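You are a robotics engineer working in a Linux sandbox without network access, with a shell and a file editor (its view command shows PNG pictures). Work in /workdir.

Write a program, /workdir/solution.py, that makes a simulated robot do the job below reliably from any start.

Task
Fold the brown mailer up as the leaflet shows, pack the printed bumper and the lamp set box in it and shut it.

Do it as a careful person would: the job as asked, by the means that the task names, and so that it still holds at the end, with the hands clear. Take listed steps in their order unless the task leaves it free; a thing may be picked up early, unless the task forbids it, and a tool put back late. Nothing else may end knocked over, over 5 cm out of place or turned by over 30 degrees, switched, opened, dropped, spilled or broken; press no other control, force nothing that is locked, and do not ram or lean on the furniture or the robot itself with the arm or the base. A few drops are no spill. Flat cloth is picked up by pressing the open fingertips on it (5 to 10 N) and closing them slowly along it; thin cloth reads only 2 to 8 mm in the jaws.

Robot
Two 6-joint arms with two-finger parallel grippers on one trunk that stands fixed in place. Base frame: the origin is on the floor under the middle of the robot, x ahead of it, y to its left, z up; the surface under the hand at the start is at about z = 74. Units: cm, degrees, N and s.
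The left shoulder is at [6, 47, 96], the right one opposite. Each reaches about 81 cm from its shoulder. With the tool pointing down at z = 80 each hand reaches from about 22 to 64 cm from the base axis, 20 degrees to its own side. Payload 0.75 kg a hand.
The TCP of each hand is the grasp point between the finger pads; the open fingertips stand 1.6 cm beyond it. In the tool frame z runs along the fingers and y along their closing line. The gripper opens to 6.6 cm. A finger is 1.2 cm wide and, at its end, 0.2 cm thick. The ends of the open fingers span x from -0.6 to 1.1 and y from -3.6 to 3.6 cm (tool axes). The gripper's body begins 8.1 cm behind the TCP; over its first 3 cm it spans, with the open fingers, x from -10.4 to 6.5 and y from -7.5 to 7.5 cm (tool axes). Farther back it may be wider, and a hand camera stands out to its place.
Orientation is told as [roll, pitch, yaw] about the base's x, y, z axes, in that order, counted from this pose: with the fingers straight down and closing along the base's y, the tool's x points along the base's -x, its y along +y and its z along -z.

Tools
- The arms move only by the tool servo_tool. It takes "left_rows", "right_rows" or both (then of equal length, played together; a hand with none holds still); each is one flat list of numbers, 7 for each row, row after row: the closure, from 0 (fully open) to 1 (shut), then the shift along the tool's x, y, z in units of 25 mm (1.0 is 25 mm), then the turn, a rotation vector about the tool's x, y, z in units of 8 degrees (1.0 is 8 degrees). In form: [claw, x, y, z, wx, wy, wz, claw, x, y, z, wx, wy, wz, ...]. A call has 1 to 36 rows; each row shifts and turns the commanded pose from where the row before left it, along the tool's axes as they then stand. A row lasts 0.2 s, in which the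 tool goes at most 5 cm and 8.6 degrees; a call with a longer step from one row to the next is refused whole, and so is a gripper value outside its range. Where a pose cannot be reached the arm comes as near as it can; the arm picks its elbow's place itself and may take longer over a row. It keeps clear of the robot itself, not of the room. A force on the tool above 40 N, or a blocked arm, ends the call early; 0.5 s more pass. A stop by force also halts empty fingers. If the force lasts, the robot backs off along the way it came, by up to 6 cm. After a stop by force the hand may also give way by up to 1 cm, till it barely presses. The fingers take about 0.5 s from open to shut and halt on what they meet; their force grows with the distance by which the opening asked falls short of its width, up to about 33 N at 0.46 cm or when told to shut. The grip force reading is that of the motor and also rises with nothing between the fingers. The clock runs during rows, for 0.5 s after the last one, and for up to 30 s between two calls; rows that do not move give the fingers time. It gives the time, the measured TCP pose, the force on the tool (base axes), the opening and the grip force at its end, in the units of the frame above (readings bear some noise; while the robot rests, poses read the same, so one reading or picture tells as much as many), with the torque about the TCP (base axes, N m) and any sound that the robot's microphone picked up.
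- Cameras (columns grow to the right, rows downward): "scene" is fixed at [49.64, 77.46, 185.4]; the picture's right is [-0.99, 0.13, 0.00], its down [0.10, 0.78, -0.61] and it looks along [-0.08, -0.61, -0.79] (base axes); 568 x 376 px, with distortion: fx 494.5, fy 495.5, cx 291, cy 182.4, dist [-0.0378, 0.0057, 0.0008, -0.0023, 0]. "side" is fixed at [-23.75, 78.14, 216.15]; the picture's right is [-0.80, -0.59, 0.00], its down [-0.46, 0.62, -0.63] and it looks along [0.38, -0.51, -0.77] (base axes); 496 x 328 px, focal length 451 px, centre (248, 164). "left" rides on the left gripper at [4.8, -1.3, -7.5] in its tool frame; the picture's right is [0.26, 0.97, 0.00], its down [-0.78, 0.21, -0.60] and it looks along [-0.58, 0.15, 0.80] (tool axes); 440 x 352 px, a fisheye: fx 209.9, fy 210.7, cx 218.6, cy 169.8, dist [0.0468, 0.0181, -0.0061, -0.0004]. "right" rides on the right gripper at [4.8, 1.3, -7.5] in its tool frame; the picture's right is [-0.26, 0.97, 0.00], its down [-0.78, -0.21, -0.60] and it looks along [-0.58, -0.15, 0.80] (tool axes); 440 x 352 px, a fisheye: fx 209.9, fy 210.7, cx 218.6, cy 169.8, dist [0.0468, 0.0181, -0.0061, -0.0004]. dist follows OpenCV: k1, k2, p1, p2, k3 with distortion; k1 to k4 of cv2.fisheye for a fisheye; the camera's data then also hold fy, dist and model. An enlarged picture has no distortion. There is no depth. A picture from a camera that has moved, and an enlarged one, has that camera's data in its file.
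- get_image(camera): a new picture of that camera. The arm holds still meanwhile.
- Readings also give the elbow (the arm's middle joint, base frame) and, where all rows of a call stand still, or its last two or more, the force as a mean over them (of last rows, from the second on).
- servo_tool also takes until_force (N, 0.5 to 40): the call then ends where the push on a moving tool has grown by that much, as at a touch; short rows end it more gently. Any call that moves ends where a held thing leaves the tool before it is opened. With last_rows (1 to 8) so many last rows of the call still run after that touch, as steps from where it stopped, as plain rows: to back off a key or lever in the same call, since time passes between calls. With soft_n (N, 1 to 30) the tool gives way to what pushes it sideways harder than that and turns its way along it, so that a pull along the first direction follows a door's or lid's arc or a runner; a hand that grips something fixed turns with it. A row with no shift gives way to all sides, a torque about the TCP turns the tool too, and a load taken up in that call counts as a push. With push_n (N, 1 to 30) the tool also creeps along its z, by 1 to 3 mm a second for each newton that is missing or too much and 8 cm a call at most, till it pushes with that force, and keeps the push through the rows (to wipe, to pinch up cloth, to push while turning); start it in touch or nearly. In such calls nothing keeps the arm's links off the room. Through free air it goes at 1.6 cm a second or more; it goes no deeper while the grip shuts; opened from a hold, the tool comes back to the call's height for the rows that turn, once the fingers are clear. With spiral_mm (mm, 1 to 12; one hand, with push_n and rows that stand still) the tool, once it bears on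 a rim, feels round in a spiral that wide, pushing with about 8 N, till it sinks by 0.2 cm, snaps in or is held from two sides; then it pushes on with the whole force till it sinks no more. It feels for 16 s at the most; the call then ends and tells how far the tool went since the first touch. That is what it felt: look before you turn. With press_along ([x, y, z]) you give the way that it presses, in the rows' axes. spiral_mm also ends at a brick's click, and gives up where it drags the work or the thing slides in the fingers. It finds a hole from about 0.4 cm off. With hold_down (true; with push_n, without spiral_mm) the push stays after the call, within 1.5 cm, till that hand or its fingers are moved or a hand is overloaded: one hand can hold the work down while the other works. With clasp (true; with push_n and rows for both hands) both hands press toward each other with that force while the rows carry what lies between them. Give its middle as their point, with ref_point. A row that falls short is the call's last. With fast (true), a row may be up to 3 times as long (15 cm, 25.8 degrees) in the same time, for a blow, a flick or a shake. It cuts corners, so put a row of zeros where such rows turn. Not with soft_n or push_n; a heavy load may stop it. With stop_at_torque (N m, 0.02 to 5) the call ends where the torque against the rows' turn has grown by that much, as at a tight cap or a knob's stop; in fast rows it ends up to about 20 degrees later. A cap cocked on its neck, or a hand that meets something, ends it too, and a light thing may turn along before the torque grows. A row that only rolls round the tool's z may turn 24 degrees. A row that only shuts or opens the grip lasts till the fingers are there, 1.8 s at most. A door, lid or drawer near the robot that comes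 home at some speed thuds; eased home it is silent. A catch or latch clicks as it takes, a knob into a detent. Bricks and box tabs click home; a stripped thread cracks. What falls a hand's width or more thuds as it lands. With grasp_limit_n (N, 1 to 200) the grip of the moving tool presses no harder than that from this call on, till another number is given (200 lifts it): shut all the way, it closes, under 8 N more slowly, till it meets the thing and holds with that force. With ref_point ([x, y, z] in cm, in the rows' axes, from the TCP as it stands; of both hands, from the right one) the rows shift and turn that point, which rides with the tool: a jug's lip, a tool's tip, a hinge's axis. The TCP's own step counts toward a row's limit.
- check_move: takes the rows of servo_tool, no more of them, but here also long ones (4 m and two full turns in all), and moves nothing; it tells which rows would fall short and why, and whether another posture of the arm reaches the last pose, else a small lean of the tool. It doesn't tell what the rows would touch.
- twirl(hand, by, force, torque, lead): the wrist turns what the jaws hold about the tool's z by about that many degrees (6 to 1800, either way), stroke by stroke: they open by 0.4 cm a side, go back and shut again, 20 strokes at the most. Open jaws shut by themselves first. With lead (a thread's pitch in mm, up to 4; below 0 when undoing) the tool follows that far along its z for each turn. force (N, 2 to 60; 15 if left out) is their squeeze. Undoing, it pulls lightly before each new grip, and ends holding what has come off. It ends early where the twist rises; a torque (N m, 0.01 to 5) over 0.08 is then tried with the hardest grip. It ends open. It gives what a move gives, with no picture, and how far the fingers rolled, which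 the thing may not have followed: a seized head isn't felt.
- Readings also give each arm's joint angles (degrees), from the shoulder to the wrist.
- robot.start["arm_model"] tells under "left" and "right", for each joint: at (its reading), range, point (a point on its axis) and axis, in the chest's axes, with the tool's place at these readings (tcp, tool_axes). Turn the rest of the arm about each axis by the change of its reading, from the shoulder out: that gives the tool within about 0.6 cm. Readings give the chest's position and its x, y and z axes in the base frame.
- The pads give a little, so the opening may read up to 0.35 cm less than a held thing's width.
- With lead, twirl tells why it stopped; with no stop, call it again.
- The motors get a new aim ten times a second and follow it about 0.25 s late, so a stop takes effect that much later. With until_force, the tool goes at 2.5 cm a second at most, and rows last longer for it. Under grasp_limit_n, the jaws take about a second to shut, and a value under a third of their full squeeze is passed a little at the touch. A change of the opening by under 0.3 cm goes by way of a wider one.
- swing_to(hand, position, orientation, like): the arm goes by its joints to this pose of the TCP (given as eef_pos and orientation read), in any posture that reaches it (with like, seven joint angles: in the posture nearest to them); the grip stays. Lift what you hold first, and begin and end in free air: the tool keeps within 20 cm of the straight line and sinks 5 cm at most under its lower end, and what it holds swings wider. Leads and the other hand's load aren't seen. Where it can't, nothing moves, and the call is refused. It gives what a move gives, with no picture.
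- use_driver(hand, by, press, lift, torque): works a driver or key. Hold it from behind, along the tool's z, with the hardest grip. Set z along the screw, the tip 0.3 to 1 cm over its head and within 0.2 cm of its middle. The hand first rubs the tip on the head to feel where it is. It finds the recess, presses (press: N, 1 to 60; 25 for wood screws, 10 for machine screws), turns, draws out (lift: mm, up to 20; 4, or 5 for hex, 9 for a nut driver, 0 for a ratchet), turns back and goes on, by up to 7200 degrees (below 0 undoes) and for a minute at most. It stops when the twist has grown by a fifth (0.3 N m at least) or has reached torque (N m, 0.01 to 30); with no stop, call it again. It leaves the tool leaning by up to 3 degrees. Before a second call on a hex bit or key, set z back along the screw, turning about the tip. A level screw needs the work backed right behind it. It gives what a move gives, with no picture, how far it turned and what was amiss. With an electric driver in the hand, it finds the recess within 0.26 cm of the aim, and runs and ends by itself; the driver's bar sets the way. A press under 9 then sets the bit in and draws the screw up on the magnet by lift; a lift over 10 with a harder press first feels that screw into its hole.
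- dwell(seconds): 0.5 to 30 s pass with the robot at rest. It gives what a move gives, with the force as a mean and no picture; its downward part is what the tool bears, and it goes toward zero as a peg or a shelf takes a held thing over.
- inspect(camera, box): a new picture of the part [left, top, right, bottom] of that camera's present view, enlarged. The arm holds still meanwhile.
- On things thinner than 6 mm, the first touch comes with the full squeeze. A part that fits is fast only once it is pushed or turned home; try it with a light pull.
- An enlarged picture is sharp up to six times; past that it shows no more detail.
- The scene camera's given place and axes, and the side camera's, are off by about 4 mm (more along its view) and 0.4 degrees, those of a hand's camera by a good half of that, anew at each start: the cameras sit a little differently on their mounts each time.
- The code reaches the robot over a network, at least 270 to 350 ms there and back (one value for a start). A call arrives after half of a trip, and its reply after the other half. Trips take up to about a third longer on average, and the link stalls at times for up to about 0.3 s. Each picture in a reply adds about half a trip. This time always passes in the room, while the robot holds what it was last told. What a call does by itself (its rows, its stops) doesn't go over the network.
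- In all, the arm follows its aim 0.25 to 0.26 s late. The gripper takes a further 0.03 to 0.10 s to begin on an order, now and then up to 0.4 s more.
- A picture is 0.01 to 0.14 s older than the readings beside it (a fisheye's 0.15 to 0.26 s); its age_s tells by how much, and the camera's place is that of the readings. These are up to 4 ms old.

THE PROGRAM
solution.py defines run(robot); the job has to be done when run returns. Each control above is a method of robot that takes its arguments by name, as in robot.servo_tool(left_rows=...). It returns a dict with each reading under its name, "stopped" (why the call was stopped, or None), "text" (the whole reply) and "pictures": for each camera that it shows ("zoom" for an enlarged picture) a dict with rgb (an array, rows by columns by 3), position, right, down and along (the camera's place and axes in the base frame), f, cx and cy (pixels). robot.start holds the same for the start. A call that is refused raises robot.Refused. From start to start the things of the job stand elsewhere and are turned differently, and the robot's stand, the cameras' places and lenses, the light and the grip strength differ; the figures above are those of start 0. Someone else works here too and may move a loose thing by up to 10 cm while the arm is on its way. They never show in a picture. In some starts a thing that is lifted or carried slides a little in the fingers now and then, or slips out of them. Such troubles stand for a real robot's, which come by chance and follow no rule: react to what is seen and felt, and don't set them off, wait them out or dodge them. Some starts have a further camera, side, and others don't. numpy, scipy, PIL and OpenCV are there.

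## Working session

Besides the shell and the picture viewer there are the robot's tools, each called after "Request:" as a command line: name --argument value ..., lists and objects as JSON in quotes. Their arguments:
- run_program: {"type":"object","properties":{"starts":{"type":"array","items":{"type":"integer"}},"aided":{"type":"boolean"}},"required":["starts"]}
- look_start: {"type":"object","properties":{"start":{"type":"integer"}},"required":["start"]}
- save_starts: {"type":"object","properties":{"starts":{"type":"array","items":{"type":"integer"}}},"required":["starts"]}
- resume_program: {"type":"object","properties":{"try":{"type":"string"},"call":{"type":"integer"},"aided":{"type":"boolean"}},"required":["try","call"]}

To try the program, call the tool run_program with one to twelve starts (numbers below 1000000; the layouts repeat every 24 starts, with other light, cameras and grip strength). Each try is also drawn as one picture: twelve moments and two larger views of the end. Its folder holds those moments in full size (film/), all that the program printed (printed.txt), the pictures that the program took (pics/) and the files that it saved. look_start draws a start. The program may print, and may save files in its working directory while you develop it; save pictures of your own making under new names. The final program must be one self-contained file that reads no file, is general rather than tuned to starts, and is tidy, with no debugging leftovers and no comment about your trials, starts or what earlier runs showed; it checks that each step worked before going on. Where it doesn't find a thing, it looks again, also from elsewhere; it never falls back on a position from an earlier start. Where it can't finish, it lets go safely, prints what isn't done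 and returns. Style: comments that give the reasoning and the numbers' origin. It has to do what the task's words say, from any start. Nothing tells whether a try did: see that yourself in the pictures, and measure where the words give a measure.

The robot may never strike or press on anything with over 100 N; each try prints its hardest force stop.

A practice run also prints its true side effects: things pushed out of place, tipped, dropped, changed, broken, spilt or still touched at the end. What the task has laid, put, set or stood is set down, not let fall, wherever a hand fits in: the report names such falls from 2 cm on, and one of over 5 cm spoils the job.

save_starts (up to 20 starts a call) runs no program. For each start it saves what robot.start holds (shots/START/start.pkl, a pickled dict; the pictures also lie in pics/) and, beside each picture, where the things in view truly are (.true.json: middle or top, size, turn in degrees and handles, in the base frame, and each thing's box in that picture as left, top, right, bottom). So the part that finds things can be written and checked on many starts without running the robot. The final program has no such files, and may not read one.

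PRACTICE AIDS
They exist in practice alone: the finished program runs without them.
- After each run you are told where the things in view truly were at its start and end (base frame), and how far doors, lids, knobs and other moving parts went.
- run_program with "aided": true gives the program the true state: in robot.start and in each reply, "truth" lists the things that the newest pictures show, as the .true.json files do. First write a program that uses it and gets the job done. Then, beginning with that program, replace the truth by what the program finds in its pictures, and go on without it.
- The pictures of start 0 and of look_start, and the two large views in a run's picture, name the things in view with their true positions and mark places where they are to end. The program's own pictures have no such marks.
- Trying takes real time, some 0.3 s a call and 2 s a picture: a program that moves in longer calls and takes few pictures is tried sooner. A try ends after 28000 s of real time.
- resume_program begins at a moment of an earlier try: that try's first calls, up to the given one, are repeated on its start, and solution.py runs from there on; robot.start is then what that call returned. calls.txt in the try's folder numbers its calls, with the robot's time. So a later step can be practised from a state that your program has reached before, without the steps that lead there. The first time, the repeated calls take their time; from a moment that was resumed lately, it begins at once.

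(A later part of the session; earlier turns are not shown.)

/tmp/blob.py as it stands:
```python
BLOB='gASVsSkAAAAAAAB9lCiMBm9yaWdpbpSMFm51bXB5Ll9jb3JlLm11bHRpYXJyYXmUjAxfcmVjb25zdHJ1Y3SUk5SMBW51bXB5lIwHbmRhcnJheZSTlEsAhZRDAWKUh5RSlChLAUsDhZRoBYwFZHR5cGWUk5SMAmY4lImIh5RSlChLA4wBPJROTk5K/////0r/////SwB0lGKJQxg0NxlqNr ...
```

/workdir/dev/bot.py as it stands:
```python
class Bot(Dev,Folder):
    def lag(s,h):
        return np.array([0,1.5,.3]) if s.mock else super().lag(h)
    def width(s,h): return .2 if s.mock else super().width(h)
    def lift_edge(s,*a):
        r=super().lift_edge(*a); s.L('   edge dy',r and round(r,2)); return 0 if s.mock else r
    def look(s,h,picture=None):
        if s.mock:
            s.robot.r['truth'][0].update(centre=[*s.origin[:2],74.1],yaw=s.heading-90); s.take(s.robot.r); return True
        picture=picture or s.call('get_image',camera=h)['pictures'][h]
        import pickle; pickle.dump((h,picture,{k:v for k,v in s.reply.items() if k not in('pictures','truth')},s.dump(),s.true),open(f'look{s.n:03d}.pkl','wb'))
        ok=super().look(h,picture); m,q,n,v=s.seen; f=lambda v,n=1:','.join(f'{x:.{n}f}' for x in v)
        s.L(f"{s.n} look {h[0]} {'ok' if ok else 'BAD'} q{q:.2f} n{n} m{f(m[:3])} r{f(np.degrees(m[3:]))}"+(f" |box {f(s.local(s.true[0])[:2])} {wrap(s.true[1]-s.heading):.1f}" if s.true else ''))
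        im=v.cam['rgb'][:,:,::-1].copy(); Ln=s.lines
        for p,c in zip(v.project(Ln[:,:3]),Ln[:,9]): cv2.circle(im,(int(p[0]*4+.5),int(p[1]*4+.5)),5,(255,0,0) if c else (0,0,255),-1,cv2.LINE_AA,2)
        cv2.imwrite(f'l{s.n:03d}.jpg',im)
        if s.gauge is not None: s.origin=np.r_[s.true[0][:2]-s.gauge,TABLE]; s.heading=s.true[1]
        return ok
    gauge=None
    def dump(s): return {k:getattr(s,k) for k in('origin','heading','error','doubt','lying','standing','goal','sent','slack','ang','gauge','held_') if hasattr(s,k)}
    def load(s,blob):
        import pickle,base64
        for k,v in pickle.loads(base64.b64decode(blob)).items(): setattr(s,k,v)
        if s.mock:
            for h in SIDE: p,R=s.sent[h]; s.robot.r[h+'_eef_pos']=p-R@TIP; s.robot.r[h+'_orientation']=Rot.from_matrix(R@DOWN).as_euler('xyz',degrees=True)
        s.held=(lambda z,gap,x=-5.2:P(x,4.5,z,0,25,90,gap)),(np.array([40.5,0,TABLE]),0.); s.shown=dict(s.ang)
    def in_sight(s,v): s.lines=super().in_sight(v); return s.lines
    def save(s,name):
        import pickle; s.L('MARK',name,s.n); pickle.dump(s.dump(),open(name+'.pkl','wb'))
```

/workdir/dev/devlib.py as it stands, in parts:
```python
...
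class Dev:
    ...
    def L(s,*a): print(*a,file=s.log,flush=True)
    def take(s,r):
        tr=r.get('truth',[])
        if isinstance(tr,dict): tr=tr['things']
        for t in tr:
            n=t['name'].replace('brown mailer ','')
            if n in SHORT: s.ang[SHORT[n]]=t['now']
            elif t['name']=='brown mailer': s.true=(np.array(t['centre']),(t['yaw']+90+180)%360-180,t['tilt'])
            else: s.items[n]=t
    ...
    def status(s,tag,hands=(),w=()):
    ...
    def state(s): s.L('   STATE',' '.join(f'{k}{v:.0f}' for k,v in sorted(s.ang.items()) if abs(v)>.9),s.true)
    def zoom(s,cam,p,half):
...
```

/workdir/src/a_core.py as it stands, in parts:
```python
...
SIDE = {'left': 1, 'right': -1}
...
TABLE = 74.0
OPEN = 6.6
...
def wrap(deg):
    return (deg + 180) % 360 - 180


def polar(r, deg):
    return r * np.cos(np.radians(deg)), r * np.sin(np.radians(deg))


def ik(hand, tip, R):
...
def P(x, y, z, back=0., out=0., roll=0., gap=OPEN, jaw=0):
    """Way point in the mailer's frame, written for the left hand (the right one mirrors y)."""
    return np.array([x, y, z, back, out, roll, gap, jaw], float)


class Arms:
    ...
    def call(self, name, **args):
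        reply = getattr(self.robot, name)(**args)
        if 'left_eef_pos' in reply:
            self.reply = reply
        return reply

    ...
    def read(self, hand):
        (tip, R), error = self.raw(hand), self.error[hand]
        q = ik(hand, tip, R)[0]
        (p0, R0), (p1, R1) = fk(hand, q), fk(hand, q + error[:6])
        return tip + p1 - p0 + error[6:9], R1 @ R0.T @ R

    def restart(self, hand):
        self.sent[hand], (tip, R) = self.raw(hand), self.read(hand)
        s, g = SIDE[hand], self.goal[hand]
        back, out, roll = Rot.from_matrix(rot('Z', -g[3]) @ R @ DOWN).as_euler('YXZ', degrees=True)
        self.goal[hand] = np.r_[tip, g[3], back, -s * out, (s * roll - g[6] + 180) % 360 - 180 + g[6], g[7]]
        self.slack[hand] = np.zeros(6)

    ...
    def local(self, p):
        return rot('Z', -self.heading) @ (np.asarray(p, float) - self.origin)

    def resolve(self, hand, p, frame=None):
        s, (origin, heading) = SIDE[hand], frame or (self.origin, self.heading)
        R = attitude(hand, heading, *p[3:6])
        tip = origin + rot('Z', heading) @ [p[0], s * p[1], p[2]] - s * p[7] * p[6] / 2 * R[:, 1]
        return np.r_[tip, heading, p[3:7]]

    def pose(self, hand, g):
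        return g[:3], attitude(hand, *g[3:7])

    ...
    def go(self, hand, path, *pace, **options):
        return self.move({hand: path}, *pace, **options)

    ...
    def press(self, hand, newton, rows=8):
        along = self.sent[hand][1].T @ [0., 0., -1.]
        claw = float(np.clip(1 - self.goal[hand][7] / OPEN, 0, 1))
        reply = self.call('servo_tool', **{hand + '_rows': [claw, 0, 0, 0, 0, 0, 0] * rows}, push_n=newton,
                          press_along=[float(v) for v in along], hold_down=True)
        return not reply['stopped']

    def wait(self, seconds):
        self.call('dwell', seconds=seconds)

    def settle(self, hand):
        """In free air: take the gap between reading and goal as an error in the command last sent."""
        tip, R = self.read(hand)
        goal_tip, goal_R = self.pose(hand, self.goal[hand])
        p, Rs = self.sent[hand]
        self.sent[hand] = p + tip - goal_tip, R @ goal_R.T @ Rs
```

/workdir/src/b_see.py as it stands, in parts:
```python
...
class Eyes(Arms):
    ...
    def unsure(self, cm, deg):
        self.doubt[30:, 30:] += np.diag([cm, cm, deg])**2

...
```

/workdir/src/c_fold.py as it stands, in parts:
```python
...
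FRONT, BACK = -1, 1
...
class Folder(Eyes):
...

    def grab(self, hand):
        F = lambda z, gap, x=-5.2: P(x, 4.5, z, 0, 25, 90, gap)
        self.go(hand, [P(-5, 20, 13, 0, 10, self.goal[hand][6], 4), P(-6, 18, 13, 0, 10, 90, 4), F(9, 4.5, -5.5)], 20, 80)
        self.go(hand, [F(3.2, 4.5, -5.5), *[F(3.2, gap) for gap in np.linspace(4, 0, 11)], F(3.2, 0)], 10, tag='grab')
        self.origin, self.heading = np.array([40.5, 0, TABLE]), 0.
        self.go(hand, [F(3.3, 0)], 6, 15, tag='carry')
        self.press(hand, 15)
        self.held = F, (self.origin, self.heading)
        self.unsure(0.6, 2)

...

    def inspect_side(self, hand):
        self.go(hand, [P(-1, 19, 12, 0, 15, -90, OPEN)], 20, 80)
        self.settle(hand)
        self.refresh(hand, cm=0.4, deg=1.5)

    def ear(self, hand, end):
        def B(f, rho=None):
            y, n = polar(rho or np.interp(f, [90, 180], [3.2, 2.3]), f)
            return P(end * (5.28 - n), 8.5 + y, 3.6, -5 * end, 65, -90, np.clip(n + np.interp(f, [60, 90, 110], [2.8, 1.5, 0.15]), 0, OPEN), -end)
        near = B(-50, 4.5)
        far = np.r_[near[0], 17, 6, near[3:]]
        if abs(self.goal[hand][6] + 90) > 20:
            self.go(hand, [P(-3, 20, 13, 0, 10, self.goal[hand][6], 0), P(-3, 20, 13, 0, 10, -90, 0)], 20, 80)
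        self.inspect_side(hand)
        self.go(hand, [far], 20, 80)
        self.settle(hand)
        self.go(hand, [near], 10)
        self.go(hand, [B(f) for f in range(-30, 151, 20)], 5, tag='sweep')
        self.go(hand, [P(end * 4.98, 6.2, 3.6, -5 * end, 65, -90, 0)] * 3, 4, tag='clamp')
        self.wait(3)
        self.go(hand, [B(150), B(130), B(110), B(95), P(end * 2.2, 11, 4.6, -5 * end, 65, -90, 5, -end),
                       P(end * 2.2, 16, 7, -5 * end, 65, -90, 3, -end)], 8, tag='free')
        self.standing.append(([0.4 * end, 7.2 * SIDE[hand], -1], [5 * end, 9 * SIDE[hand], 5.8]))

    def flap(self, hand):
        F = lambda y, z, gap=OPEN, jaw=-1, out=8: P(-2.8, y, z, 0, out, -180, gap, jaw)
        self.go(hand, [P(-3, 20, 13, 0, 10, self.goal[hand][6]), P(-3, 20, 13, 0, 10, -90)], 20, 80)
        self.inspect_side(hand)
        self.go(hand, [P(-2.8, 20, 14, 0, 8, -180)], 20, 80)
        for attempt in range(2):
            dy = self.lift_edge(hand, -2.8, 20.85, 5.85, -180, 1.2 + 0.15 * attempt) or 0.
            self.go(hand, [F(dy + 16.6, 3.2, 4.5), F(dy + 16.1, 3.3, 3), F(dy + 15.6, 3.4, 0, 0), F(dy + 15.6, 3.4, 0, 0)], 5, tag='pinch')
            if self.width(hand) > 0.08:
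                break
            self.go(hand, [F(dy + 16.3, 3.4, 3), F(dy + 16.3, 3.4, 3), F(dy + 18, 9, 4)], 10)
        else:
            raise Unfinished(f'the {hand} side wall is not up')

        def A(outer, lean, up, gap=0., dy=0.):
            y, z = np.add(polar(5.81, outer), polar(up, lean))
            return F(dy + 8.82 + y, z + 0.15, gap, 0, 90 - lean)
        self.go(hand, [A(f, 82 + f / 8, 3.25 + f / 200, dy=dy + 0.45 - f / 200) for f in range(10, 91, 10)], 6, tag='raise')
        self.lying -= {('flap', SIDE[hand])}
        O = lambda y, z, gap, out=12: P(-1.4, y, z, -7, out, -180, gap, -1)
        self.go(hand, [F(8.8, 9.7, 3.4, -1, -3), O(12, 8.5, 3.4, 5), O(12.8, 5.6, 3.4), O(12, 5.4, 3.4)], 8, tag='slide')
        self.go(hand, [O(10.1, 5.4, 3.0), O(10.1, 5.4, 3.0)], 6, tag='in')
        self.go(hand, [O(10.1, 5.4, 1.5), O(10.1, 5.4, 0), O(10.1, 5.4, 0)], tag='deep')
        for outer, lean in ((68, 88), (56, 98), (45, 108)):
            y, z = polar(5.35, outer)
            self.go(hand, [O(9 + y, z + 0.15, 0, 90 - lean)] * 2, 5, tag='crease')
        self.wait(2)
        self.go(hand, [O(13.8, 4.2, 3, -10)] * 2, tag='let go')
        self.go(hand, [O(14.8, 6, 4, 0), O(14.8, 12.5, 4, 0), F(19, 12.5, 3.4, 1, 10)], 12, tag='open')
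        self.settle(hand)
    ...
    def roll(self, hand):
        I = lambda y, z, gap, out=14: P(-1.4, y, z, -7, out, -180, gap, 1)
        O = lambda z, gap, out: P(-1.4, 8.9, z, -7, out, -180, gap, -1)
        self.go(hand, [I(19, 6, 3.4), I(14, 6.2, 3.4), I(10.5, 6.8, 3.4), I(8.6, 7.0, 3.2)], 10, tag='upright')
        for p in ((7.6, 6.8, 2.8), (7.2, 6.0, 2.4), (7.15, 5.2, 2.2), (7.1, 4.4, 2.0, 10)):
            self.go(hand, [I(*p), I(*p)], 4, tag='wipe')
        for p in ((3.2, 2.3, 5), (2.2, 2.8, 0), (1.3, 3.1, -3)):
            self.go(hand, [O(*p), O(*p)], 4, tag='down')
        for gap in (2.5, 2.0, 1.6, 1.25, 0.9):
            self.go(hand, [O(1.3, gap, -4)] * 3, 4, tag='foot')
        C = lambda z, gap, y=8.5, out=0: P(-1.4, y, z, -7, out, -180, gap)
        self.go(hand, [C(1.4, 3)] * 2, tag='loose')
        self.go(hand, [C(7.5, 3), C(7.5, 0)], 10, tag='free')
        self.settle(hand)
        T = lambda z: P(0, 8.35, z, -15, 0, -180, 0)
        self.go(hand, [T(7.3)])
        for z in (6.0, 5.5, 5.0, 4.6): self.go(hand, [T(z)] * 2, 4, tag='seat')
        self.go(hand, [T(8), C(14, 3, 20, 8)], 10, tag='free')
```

```bash
cd /workdir; cp src/c_fold.py old/c_fold_062.py
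python3 - <<'E'
s=open('src/c_fold.py').read()
a=s.index("    def grab(self, hand):"); b=s.index("    def inspect_side")
s=s[:a]+'''    def over(self, hand, roll, gap=0.):
        """Goes to the hand's own side of the tray and rolls there."""
        self.go(hand, [P(-4, 20, 14, 0, 10, self.goal[hand][6], gap), P(-4, 20, 14, 0, 10, roll, gap)], 20, 80)

    def grab(self, hand, y=4.5, out=25, to=40.5):
        F = lambda z, gap, x=-5.2: P(x, y, z, 0, out, 90, gap)
        self.over(hand, 90, 4)
        self.go(hand, [F(9, 4.5, -5.5)], 20, 80)
        self.go(hand, [F(3.2, 4.5, -5.5), *[F(3.2, gap) for gap in np.linspace(4, 0, 11)], F(3.2, 0)], 10, tag='grab')
        self.origin, self.heading = np.array([to, 0, TABLE]), 0.
        self.go(hand, [F(3.3, 0)], 6, 15, tag='carry')
        self.press(hand, 15)
        self.status('pressed', [hand])
        self.unsure(0.6, 2)

    def here(self, hand, dx=0., dz=0., gap=None):
        g = self.goal[hand]
        x, y, z = self.local(g[:3])
        return P(x + dx, SIDE[hand] * y, z + dz, *g[4:7], g[7] if gap is None else gap)

    def relax(self, hand):
        """A stop on force sets the command to the measured pose, which takes the press off without any sideways jerk."""
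        self.restart(hand)
        self.go(hand, [self.here(hand, dz=-1.2)], 2, until_force=1, tag='relax')

    def ungrab(self, hand):
        self.relax(hand)
        self.go(hand, [self.here(hand, gap=1), self.here(hand, gap=2), self.here(hand, -0.3, gap=4), self.here(hand, -0.3, 7, 4)], 15, tag='ungrab')
        self.over(hand, 90, 4)
        self.settle(hand)

'''+s[b:]
a=s.index("    def ear(self"); b=s.index("    def flap(")
s=s[:a]+'''    def sweep(self, hand, end, plane, hinge, z, back):
        def B(f, rho=None):
            y, n = polar(rho or np.interp(f, [90, 180], [3.2, 2.3]), f)
            return P(end * (plane - n), hinge + y, z, back, 65, -90, np.clip(n + np.interp(f, [60, 90, 110], [2.8, 1.5, 0.15]), 0, OPEN), -end)
        near = B(-50, 4.5)
        self.go(hand, [np.r_[near[0], 17, z + 2.4, near[3:]]], 20, 80)
        self.settle(hand)
        self.go(hand, [near], 10)
        self.go(hand, [B(f) for f in range(-30, 31, 20)], 5, tag='sweep')
        self.go(hand, [B(f) for f in range(50, 91, 20)], 5, tag='sweep')
        self.go(hand, [B(f) for f in range(110, 151, 20)], 5, tag='sweep')
        self.go(hand, [P(end * (plane - 0.3), hinge - 2.3, z, back, 65, -90, 0)] * 3, 4, tag='clamp')
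        self.wait(3)
        self.go(hand, [B(150), B(130), B(110), B(95), P(end * (plane - 3.1), hinge + 2.5, z + 1, back, 65, -90, 5, -end),
                       P(end * (plane - 3.1), 16, z + 3.4, back, 65, -90, 3, -end)], 8, tag='free')

    def ear(self, hand, end):
        if abs(self.goal[hand][6] + 90) > 20:
            self.over(hand, -90)
        self.inspect_side(hand)
        self.sweep(hand, end, 5.28, 8.5, 3.6, -5 * end)
        self.standing.append(([0.4 * end, 7.2 * SIDE[hand], -1], [5 * end, 9 * SIDE[hand], 5.8]))

'''+s[b:]
s=s.replace("        self.go(hand, [P(-3, 20, 13, 0, 10, self.goal[hand][6]), P(-3, 20, 13, 0, 10, -90)], 20, 80)\n","        self.over(hand, -90, OPEN)\n")
s=s.replace("3.25 + f / 200, dy","np.interp(f, [40, 90], [3.4, 3.05]), dy")
s=s.replace("O = lambda y, z, gap, out=12: P(-1.4, y, z, -7, out","O = lambda y, z, gap, out=12: P(-0.9, y, z, -9, out")
s=s.replace("O(10.1, 5.4,","O(10.1, 5.5,")
s=s.replace("for z in (6.0, 5.5, 5.0, 4.6): self","for z in (6.0, 5.6): self").replace("P(0, 8.35, z, -15","P(0, 8.45, z, -15")
open('src/c_fold.py','w').write(s)
E
cat > src/d_shut.py <<'E'


HINGE, LID = np.array([5.4, 5.93]), 9.97


def on_lid(lid, tuck, along_lid, along_tuck):
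    """(x, z) of a point on the lid or tuck flap; the angles count forward from upright."""
    return HINGE + np.add(polar(along_lid, 90 + lid), polar(along_tuck, 90 + lid + tuck))


class Packer(Folder):
    def feel_side(self, hand):
        F = lambda z, gap: P(-1.4, 8.5, z, -7, 0, -180, gap)
        self.go(hand, [F(9, 4.5)], 20, 80)
        self.settle(hand)
        self.go(hand, [F(4, 4.5), F(4, 2), F(4, 0), F(4, 0)], 10, tag='feel')
        width, off = self.width(hand), self.lag(hand)[1]
        self.go(hand, [F(4, 3), F(4, 3), F(9, 3)], 10)

    def wing(self, hand):
        self.over(hand, -90)
        self.sweep(hand, BACK, 5.7, 7.7, 9.7, 3)

    def tuck(self, hand):
        def T(lid, tuck, gap=0., s=1.7):
            x, z = on_lid(lid, tuck, LID - 0.1, s)
            return P(x, 3, z, -lid - tuck, 25, -90, gap)
        self.go(hand, [P(3, 17, 18, 0, 35, -90), P(5.9, 12, 23, 0, 30, -90), T(-2, 0, OPEN, 7)], 20, 80)
        self.settle(hand)
        self.go(hand, [T(-2, 0, OPEN), T(-2, 0, 2), T(-2, 0), T(-2, 0)], 10, tag='tuck')
        for lid, tuck in ((-5, 20), (-10, 40), (-25, 60), (-40, 80), (-55, 98), (-70, 112)):
            self.go(hand, [T(lid + 2.5, tuck - 10), T(lid, tuck)], 6, tag='bend')
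        self.wait(4)
        self.go(hand, [T(-60, 98), T(-48, 80), T(-37, 64), T(-37, 64, 3), T(-37, 64, 3)], 6, tag='let go')
        self.go(hand, [T(-37, 64, 3, 7.5), P(0, 15, 22, 0, 25, -90, 3)], 15, tag='free')

    def lift_item(self, hand, centre, axis, width, offset):
        s = SIDE[hand]
        options = [(np.array([*centre[:2], TABLE]), wrap(axis - 90 + flip)) for flip in (0, 180)]
        F = lambda z, gap: P(0, offset, z, 0, 0, -90, gap)
        frame = min(options, key=lambda f: abs(ik(hand, *self.pose(hand, self.resolve(hand, F(1, 0), f)))[0][5]))
        gap = min(OPEN, width + 2.6)
        self.go(hand, [F(12, gap)], 20, 80, frame=frame)
        self.settle(hand)
        self.go(hand, [F(3, gap), F(0.7, gap), F(0.7, gap)], 10, frame=frame, tag='down')
        self.go(hand, [F(0.7, width + 0.5), F(0.7, 0), F(0.7, 0)], 10, frame=frame, tag='grip')
        self.go(hand, [F(9, 0)], 10, frame=frame, tag='up')

    def lay_lamp(self, hand):
        F = lambda x, z, back, gap, jaw=0: P(x, 2.5, z, back, 0, -90, gap, jaw)
        self.go(hand, [P(-2, 15, 9, 0, 0, -90, 0), F(-0.5, 9, -5, 0)], 15, 60)
        self.settle(hand)
        self.go(hand, [F(0.2, 3, -2, 0), F(0.2, 1.05, 0, 0), F(0.2, 1.05, 0, 0)], 6, tag='lower')
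        self.go(hand, [F(0.2, 1.05, 0, 4.8)] * 2, tag='open')
        self.go(hand, [F(-1.2, 1.1, -9, 4.7, -1), F(-0.1, 1.1, -18, 4.6, -1), F(-0.1, 1.1, -18, 4.6, -1)], 3, tag='push')
        self.go(hand, [F(-0.8, 2.6, -14, 4.6, -1), F(-3, 9, -10, 4.6, -1), P(-3, 20, 12, 0, 10, -90, 4.6)], 12, tag='out')

    def lay_bumper(self, hand):
        F = lambda x, z, back, gap: P(x, 3, z, back, 0, -90, gap)
        self.go(hand, [P(-2, 18, 9, 0, 0, -90, 0), F(-1.5, 9, 0, 0)], 15, 60)
        self.settle(hand)
        self.go(hand, [F(-1.5, 4, 2, 0), F(-1.95, 2.4, 6, 0), F(-1.95, 1.15, 7, 0), F(-1.95, 1.15, 7, 0)], 6, tag='lower')
        self.go(hand, [F(-1.9, 1.15, 7, 3.0)] * 2, tag='open')
        self.go(hand, [F(-1.6, 3.5, 5, 3.0), F(-1.5, 9, 0, 3.0), P(-3, 20, 12, 0, 10, -90, 3)], 12, tag='out')

    def hold_rim(self, hand):
        F = lambda z: P(0, 8.45, z, 0, 45, -90, OPEN)
        self.go(hand, [P(-1, 14, 11, 0, 45, -90), F(8)], 20, 80)
        self.settle(hand)
        self.go(hand, [F(6.9), F(6.4)], 5)
        self.press(hand, 15)
        self.status('rim', [hand])

    def shut(self, hand):
        def C(lid, tuck, a=3.4, b=3.0, away=0., y=2.):
            bisector = lid + tuck / 2
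            front, rear = on_lid(lid, tuck, LID, a) + polar(0.15, lid + tuck), on_lid(lid, tuck, LID - b, 0) + polar(0.15, lid)
            x, z = front + polar(away, bisector)
            return P(x, y, z, 90 - bisector, 55, -90, np.clip((front - rear) @ polar(1, 90 + bisector), 0, OPEN), -1)
        self.go(hand, [P(0, 20, 18, 0, 40, -90), C(-42, 50, away=2, y=16)], 20, 60)
        self.settle(hand)
        self.go(hand, [C(-42, 50, away=2)], 15, tag='behind')
        for lid, tuck in ((-30, 58), (-15, 62), (0, 68), (15, 78), (28, 90), (40, 102), (50, 110), (58, 113), (64, 113)):
            self.go(hand, [C(lid, tuck)], 6, 30, tag='cap')
        self.go(hand, [C(68, 110, 2.9), C(72, 106, 2.2)], 4, 30, tag='enter')
        def R(lid, z=0.):
            x, z0 = on_lid(lid, 0, 7, 0) + polar(0.15, lid)
            return P(x, 2, z0 + z, np.interp(lid, [72, 90], [-25, 0]), 55, -90, 6, 1)
        for lid in (74, 80, 85, 88, 91):
            self.go(hand, [R(lid)], 4, 30, tag='push')
        self.go(hand, [R(91, 4)], 8, tag='off')
E
cat > mk.sh <<'E'
cat src/a_core.py src/b_see.py src/c_fold.py src/d_shut.py dev/devlib.py dev/bot.py "$@" > solution.py
E
sed -i 's/class Bot(Dev,Folder)/class Bot(Dev,Packer)/' dev/bot.py
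python3 - <<'E'
s=open('/workdir/dev/bot.py').read()
s=s.replace("        s.held=(lambda z,gap,x=-5.2:P(x,4.5,z,0,25,90,gap)),(np.array([40.5,0,TABLE]),0.); s.shown","        s.shown")
s+='''    def gaugeup(s):
        if s.mock: s.robot.r['truth'][0].update(centre=[*s.origin[:2],74.1],yaw=s.heading-90); s.take(s.robot.r); return
        s.take(s.call('get_image',camera='scene')); s.origin=np.r_[s.true[0][:2],TABLE]; s.heading=s.true[1]
    def fake(s,**k):
        if s.mock: s.ang.update(k)
    def item(s,n):
        if s.mock: return ([34,37,75],142) if 'bump' in n else ([33.4,-26.6,75],-78)
        t=s.items[n]; return t['centre'],t['yaw']
    def where(s):
        for n,t in s.items.items():
            if n in('printed bumper','lamp set box'): s.L('   ITEM',n,s.local(t['centre']).round(1),round(wrap(t['yaw']-s.heading)),t['tilt'])
    def shot(s,h,pose=None):
        import pickle
        if pose is not None: s.go(h,[pose],20,80)
        if s.mock: return
        picture=s.call('get_image',camera=h)['pictures'][h]
        pickle.dump((h,picture,{k:v for k,v in s.reply.items() if k not in('pictures','truth')},s.dump(),s.true),open(f'look{s.n:03d}.pkl','wb'))
        cv2.imwrite(f's{s.n:03d}.jpg',picture['rgb'][:,:,::-1])
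'''
open('/workdir/dev/bot.py','w').write(s)
E
cat > dev/rest.py <<'E'
def rest(b):
    b.fake(Lo=90,Lt=90,Li=90)
    b.gaugeup(); b.wing('left'); b.fake(Lw=100); b.state(); b.over('left',-90); b.shot('left',P(0,20,13,0,20,-90))
    b.ungrab('right'); b.gaugeup(); b.grab('left',0.5,40,37); b.gaugeup()
    b.wing('right'); b.fake(Rw=100); b.state(); b.tuck('right'); b.fake(lid=-35,tuck=58); b.state(); b.zoom('scene',(0,0,8),16)
    b.over('right',-90); b.ungrab('left'); b.over('left',-90); b.gaugeup(); b.shot('right',P(-3,14,14,0,15,-90)); b.save('bent')
    b.lift_item('right',*b.item('lamp set box'),4.2,0); b.shot('right'); b.lay_lamp('right'); b.gaugeup(); b.where()
    b.lift_item('left',*b.item('printed bumper'),2.4,2.8); b.shot('left'); b.lay_bumper('left'); b.gaugeup(); b.where(); b.shot('left',P(-3,12,14,0,15,-90)); b.over('left',-90); b.zoom('scene',(0,0,8),16); b.save('packed')
    b.fake(lid=0,tuck=0,Lw=0,Rw=0,B=0); b.hold_rim('right'); b.shut('left'); b.state(); b.over('left',-90)
    b.relax('right'); b.go('right',[b.here('right',dz=5)]); b.over('right',-90); b.wait(5); b.gaugeup(); b.state(); b.where(); b.zoom('scene',(0,0,5),14); b.shot('left',P(-3,14,14,0,15,-90))
E
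cat > dev/r3.py <<'E'
def run(robot):
    b=Bot(robot); b.load(BLOB); b.gauge=np.array([0,-.05]); b.state()
    b.flap('right'); b.fake(Ro=90,Rt=90,Ri=90); b.state()
    b.ungrab('left'); b.gaugeup(); b.grab('right',0.5,40); b.flap('left'); b.state(); b.zoom('scene',(0,0,5),14); b.save('flap2')
    if not b.mock and b.ang['Li']<70: return
    rest(b)
E
cat > res.sh <<'E'
# res.sh run mark script
python3 -c "
import base64;print('BLOB=%r'%base64.b64encode(open('runs/$1/$2.pkl','rb').read()).decode())" > /tmp/blob.py
sh mk.sh /tmp/blob.py dev/rest.py $3; python3 dev/mock.py
E
CX=41 sh res.sh 060_start54 ears dev/r3.py
```

```text
72 down   HH 1.3 rail/cam@2/3
73 down   HH 1.4 rail/cam@0/3
74 foot   HH 1.9 rail/cam@0/3
75 foot   HH 2.1 rail/cam@0/3
76 foot   HH 2.2 rail/cam@0/3
80 free   HH 2.1 rail/cam@0/6
82 seat   HH 2.1 rail/cam@2/3
83 seat   HH 2.1 rail/cam@0/2
91 sweep   lrail~Lw 0.7@3/4
92 clamp   lrail~Lw 0.7@0/3
94 free   lrail~Lw 0.7@0/10
97 relax   rrail~Ro 0.5@2/3
98 ungrab   rrail~Ro 0.5@2/6
101    lrail~Lw 0.5@5/6
102 grab   lrail~Lw 0.2@4/15
103 carry   lrail~Lw 0.6@0/3
110 sweep   rrail~Rw 0.7@3/4
111 clamp   rrail~Rw 0.6@0/3
113 free   rrail~Rw 0.7@0/10
119 bend   rrail~tuck 0.2@2/3
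120 bend   rrail~tuck 0.1@0/3; rwrist~tuck 0.6@2/3
121 bend   rrail~Rw 0.2@0/3; rwrist~tuck 0.3@2/3; rbig~tuck 0.1@2/3
123 let go   rrail~Rw 0.1@0/9; rbig~tuck 0.5@0/9; rwrist~tuck 0.3@0/9; rrail~tuck 0.1@2/9
137 lower   rrail~lid 0.9@8/9
138 open   rrail~lid 0.9@0/4
155    IK l d58.7 [14, 5, 40, 18, 48, -98] [37, 77, 118, 90, 112, -11]
156 behind   IK l d63.4 [16, 80, 12, 92, 99, -7] [26, 90, 34, 98, 110, 4]
157 cap   IK l d62.5 [27, 76, 12, 88, 97, -16] [28, 89, 31, 96, 99, 1]
158 cap   IK l d58.7 [28, 61, 40, 80, 91, -38] [29, 71, 53, 85, 96, -24]
164 cap   IK l d37.1 [48, 29, 116, 125, 30, -169] [49, 29, 118, 136, 31, 178]
167 push   IK l d35.5 [51, 31, 120, 140, 33, 159] [52, 31, 121, 151, 34, 175]
168 push   IK l d36.4 [49, 31, 118, 127, 32, -176] [50, 31, 119, 133, 32, -167]
```

```bash
cd /workdir; python3 - <<'E'
s=open('src/d_shut.py').read()
a=s.index("    def hold_rim")
s=s[:a]+'''    def hold_rim(self, hand):
        F = lambda z: P(0, 8.45, z, 0, 45, 90, OPEN)
        self.over(hand, 90, OPEN)
        self.go(hand, [F(9)], 20, 80)
        self.settle(hand)
        self.go(hand, [F(6.9), F(6.4)], 5)
        self.press(hand, 15)
        self.status('rim', [hand])

    def shut(self, hand):
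        def C(lid, tuck, a=3.4, y=2., gap=5.8):
            x, z = on_lid(lid, tuck, LID, a) + polar(0.15, lid + tuck)
            return P(x, y, z, min(45, 90 - lid - np.degrees(np.arcsin((a * np.sin(np.radians(tuck)) + 0.3) / gap))), 55, -90, gap, -1)
        self.go(hand, [P(2, 20, 19, 10, 50, -90), C(-45, 45, y=15)], 20, 60)
        self.settle(hand)
        self.go(hand, [C(-45, 45)], 15, tag='behind')
        for lid, tuck in ((-30, 58), (-15, 62), (0, 68), (15, 78), (28, 90), (40, 102), (50, 110), (58, 113), (64, 113)):
            self.go(hand, [C(lid, tuck)], 6, 30, tag='cap')
        self.go(hand, [C(68, 110, 2.9), C(72, 106, 2.2)], 4, 30, tag='enter')
        def R(lid, z=0.):
            x, z0 = on_lid(lid, 0, 4.5, 0) + polar(0.15, lid)
            return P(x, 2, z0 + z, np.interp(lid, [72, 90], [-5, 10]), 55, -90, OPEN, 1)
        for lid in (74, 80, 85, 89):
            self.go(hand, [R(lid)], 4, 30, tag='push')
        self.go(hand, [R(91, 4)], 8, tag='off')
        F = lambda z: P(-3.3, 0, z, 0, 15, -90, 0)
        self.go(hand, [F(11), F(7.5)], 10, 60)
        for z in (6.6, 6.1, 5.7, 5.3):
            self.go(hand, [F(z)] * 2, 4, tag='home')
        self.go(hand, [F(12)], 8, tag='off')
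'''
open('src/d_shut.py','w').write(s)
E
sed -i "s/b.grab('left',0.5,40,37)/b.grab('left',0.5,10,37)/" dev/rest.py; sed -i "s/b.grab('right',0.5,40)/b.grab('right',1,42)/" dev/r3.py;  CX=41 sh res.sh 060_start54 ears dev/r3.py
```

```text
72 down   HH 2.1 rail/cam@2/3
73 down   HH 2.0 rail/cam@0/3
91 sweep   lrail~Lw 0.7@3/4
92 clamp   lrail~Lw 0.7@0/3
94 free   lrail~Lw 0.7@0/10
97 relax   rrail~Ro 0.9@2/3
98 ungrab   rrail~Ro 0.9@0/6
110 sweep   rrail~Rw 0.7@3/4
111 clamp   rrail~Rw 0.6@0/3
113 free   rrail~Rw 0.7@0/10
117 bend   HH 1.3 wrist/big@1/2
118 bend   HH 0.7 wrist/big@2/3
119 bend   HH 0.5 wrist/big@2/3; rrail~tuck 0.2@2/3
120 bend   HH 0.8 wrist/big@2/3; rrail~tuck 0.1@0/3; rwrist~tuck 0.6@2/3
121 bend   HH 1.6 wrist/big@2/3; rrail~Rw 0.2@0/3; rwrist~tuck 0.3@2/3; rbig~tuck 0.1@2/3
123 let go   HH 1.7 wrist/big@0/9; rrail~Rw 0.1@0/9; rbig~tuck 0.5@0/9; rwrist~tuck 0.3@0/9; rrail~tuck 0.1@2/9
137 lower   rrail~lid 0.9@8/9
138 open   rrail~lid 0.9@0/4
157 behind   IK l d61.1 [17, 58, 12, 65, 89, -60] [27, 77, 50, 66, 90, -38]
158 cap   IK l d60.3 [27, 59, 23, 66, 82, -52] [28, 71, 46, 67, 87, -43]
```

```bash
cd /workdir; python3 - <<'E'
s=open('src/d_shut.py').read()
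s=s.replace("/ gap))), 55, -90, gap, -1)","/ gap))), np.interp(lid, [-45, 20], [68, 55]), -90, gap, -1)")
s=s.replace("return P(x, 3, z, -lid - tuck, 25, -90, gap)","return P(x, 3.5, z, -lid - tuck, 25, 90, gap)")
s=s.replace("self.go(hand, [P(3, 17, 18, 0, 35, -90), P(5.9, 12, 23, 0, 30, -90), T(-2, 0, OPEN, 7)], 20, 80)","self.over(hand, 90, OPEN)\n        self.go(hand, [P(0, 17, 22, 0, 25, 90), T(-2, 0, OPEN, 7)], 20, 80)")
s=s.replace("P(0, 15, 22, 0, 25, -90, 3)","P(0, 15, 22, 0, 25, 90, 3)")
open('src/d_shut.py','w').write(s)
E
CX=41 sh res.sh 060_start54 ears dev/r3.py
```

```text
72 down   HH 2.1 rail/cam@2/3
73 down   HH 2.0 rail/cam@0/3
91 sweep   lrail~Lw 0.7@3/4
92 clamp   lrail~Lw 0.7@0/3
94 free   lrail~Lw 0.7@0/10
97 relax   rrail~Ro 0.9@2/3
98 ungrab   rrail~Ro 0.9@0/6
110 sweep   rrail~Rw 0.7@3/4
111 clamp   rrail~Rw 0.6@0/3
113 free   rrail~Rw 0.7@0/10
120 bend   rrail~tuck 0.5@2/3
121 bend   IK r d47.3 [47, 30, 89, -56, 13, 144] [49, 32, 93, -18, 18, 179]; rrail~tuck 0.2@0/3; rcam~tuck 0.4@2/3
122 bend   IK r d48.1 [46, 34, 86, -55, 11, 139] [47, 36, 91, -14, 17, 178]; rrail~tuck 0.2@0/3; rcam~tuck 0.1@2/3; rwrist~tuck 0.4@2/3; rrail~Rw 0.2@2/3
124 let go   rrail~tuck 0.2@0/9; rcam~tuck 0.1@0/9; rwrist~tuck 0.5@0/9
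138 lower   rrail~lid 0.9@8/9
139 open   rrail~lid 0.9@0/4
```

```bash
cd /workdir; sed -i 's/return P(x, 3.5, z, -lid - tuck, 25, 90, gap)/return P(x, 4.5, z, -lid - tuck, 8, 90, gap)/; s/P(0, 17, 22, 0, 25, 90)/P(0, 17, 22, 0, 15, 90)/; s/P(0, 15, 22, 0, 25, 90, 3)/P(0, 15, 22, 0, 10, 90, 3)/' src/d_shut.py; sed -i "s/b.grab('left',0.5,10,37)/b.grab('left',0.5,13,37)/" dev/rest.py; CX=41 sh res.sh 060_start54 ears dev/r3.py | tail -12
```

```text
97 relax   rrail~Ro 0.9@2/3
98 ungrab   rrail~Ro 0.9@0/6
110 sweep   rrail~Rw 0.7@3/4
111 clamp   rrail~Rw 0.6@0/3
113 free   rrail~Rw 0.7@0/10
118 bend   HH 2.1 wrist/cam@1/2
120 bend   IK r d50.7 [53, 31, 78, -43, 40, 156] [55, 33, 83, -28, 45, 169]
121 bend   IK r d50.7 [52, 34, 78, -50, 37, 160] [54, 36, 83, -34, 41, 175]; HH 1.9 cam/rail@2/3; rrail~tuck 0.2@0/3; rcam~tuck 0.3@2/3; rrail~Rw 0.1@2/3
122 bend   IK r d51.4 [50, 37, 75, -49, 35, 158] [52, 40, 81, -32, 40, 174]; rrail~Rw 0.1@0/3; rcam~tuck 0.3@2/3; rwrist~tuck 0.4@0/3; rrail~tuck 0.3@2/3
124 let go   IK r d52.1 [51, 35, 73, -44, 37, 149] [52, 38, 80, -20, 50, 169]; rrail~tuck 0.1@2/9; rcam~tuck 0.2@0/9; rwrist~tuck 0.2@0/9
138 lower   rrail~lid 0.9@8/9
139 open   rrail~lid 0.9@0/4
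```

```bash
cd /workdir; sed -i 's/-lid - tuck, 8, 90, gap)/-lid - tuck, 12, 90, gap)/; s/((-5, 20), (-10, 40), (-25, 60), (-40, 80), (-55, 98), (-70, 112))/((-5, 20), (-15, 40), (-32, 60), (-50, 80), (-65, 96), (-76, 108))/; s/T(lid + 2.5, tuck - 10), T(lid, tuck)/T(lid + 6, tuck - 8), T(lid, tuck)/; s/T(-60, 98), T(-48, 80), T(-37, 64), T(-37, 64, 3), T(-37, 64, 3)/T(-64, 94), T(-52, 78), T(-40, 62), T(-40, 62, 3), T(-40, 62, 3)/; s/T(-37, 64, 3, 7.5)/T(-40, 62, 3, 7.5)/' src/d_shut.py; CX=41 sh res.sh 060_start54 ears dev/r3.py | tail -9
```

```text
110 sweep   rrail~Rw 0.7@3/4
111 clamp   rrail~Rw 0.6@0/3
113 free   rrail~Rw 0.7@0/10
120 bend   rrail~tuck 0.3@2/3; rcam~tuck 0.2@2/3
121 bend   rrail~tuck 0.3@2/3; rcam~tuck 0.2@2/3; rwrist~tuck 0.1@2/3
122 bend   rrail~Rw 0.1@0/2; rcam~tuck 0.3@1/2; rwrist~tuck 0.5@1/2; rrail~tuck 0.2@1/2
124 let go   rrail~tuck 0.1@0/9; rcam~tuck 0.2@0/9; rwrist~tuck 0.2@0/9
138 lower   rrail~lid 0.9@8/9
139 open   rrail~lid 0.9@0/4
```

Request:
resume_program --try "060_start54" --call 161 --aided true

```text
start 54: the program ran to its end; ended at 768 s after 207 calls; force stops 0; side effects: none; picture: runs/063_start54/film.png
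truly, at the start (base frame, cm): brown mailer middle [37.9, 1.3, 74.1], turned -96.0 degrees; printed bumper middle [34.1, 37.4, 74.8], turned 142.0 degrees; brown mailer inside top [38.3, 1.2, 74.3], turned -96.0 degrees; lamp set box middle [33.4, -26.6, 74.9], turned -78.0 degrees; brown mailer right outer wall middle [36.7, -10.4, 74.1], turned to -0.0 degrees (shut 90.0, open 0.0); brown mailer right wall top middle [36.3, -13.6, 74.1], turned to -0.0 degrees (shut 90.0, open 0.0); brown mailer right front ear middle [28.9, -8.6, 74.1], turned to -0.0 degrees (shut 90.0, open 0.0); brown mailer right inner wall middle [36.0, -16.7, 74.1], turned to -0.0 degrees (shut 90.0, open 0.0); brown mailer left inner wall middle [39.7, 19.3, 74.1], turned to -0.0 degrees (shut 90.0, open 0.0); brown mailer left wall top middle [39.4, 16.2, 74.1], turned to -0.0 degrees (shut 90.0, open 0.0); brown mailer right back ear middle [44.6, -10.2, 74.1], turned to 0.0 degrees (shut 90.0, open 0.0); brown mailer left outer wall middle [39.1, 13.0, 74.1], turned to -0.0 degrees (shut 90.0, open 0.0); brown mailer left front ear middle [31.1, 12.8, 74.1], turned to -0.0 degrees (shut 90.0, open 0.0); brown mailer front wall middle [29.9, 2.1, 74.1], turned to 0.0 degrees (shut 90.0, open 0.0); brown mailer left back ear middle [46.9, 11.2, 74.1], turned to 0.0 degrees (shut 90.0, open 0.0); brown mailer back wall middle [45.9, 0.5, 74.1], turned to -0.0 degrees (shut 90.0, open 0.0)
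truly, at the end (base frame, cm): brown mailer middle [38.8, -0.6, 74.1], turned -82.0 degrees; printed bumper middle [36.9, -0.8, 75.1], turned 97.0 degrees; brown mailer inside top [39.2, -0.5, 74.3], turned -82.0 degrees; lamp set box middle [41.1, -1.9, 75.2], turned -78.0 degrees; brown mailer left lid wing middle [38.3, 6.9, 82.5], turned to 97.0 degrees (shut 90.0, open 0.0); brown mailer left wall top middle [37.6, 7.9, 80.0], turned to 86.1 degrees (shut 90.0, open 0.0); brown mailer left outer wall middle [37.6, 8.2, 77.1], turned to 89.5 degrees (shut 90.0, open 0.0); brown mailer left inner wall middle [37.7, 7.5, 77.2], turned to 93.2 degrees (shut 90.0, open 0.0); brown mailer tuck flap middle [35.4, -1.1, 86.9], turned to 65.8 degrees (shut 90.0, open 0.0); brown mailer lid middle [41.0, -0.3, 83.8], turned to 42.0 degrees (shut 90.0, open 0.0); brown mailer right wall top middle [40.6, -12.6, 79.2], turned to 47.6 degrees (shut 90.0, open 0.0); brown mailer right lid wing middle [43.2, -9.5, 84.6], turned to -33.6 degrees (shut 90.0, open 0.0); brown mailer right inner wall middle [40.2, -9.8, 80.0], turned to 67.5 degrees (shut 90.0, open 0.0); brown mailer right front ear middle [37.0, -9.1, 77.0], turned to 97.2 degrees (shut 90.0, open 0.0); brown mailer right outer wall middle [40.3, -11.0, 76.5], turned to 54.2 degrees (shut 90.0, open 0.0); brown mailer front wall middle [33.7, -1.3, 77.0], turned to 88.6 degrees (shut 90.0, open 0.0)
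truly, parts that move: brown mailer right outer wall turns from 90 (shut) to 0 (open) degrees: -0 at the start, -0 to 90.7 on the way, 54.2 at the end; brown mailer right wall top turns from 90 (shut) to 0 (open) degrees: -0 at the start, -0.2 to 97.6 on the way, 47.6 at the end; brown mailer right front ear turns from 90 (shut) to 0 (open) degrees: -0 at the start, -0 to 100.1 on the way, 97.2 at the end; brown mailer right inner wall turns from 90 (shut) to 0 (open) degrees: -0 at the start, -0 to 108.8 on the way, 67.5 at the end; brown mailer left inner wall turns from 90 (shut) to 0 (open) degrees: -0 at the start, -0 to 109.9 on the way, 93.2 at the end; brown mailer left wall top turns from 90 (shut) to 0 (open) degrees: -0 at the start, -1.4 to 96.4 on the way, 86.1 at the end; brown mailer right back ear turns from 90 (shut) to 0 (open) degrees: 0 at the start, 0 to 109.2 on the way, 96.2 at the end; brown mailer left outer wall turns from 90 (shut) to 0 (open) degrees: -0 at the start, -0.2 to 91.6 on the way, 89.5 at the end
```

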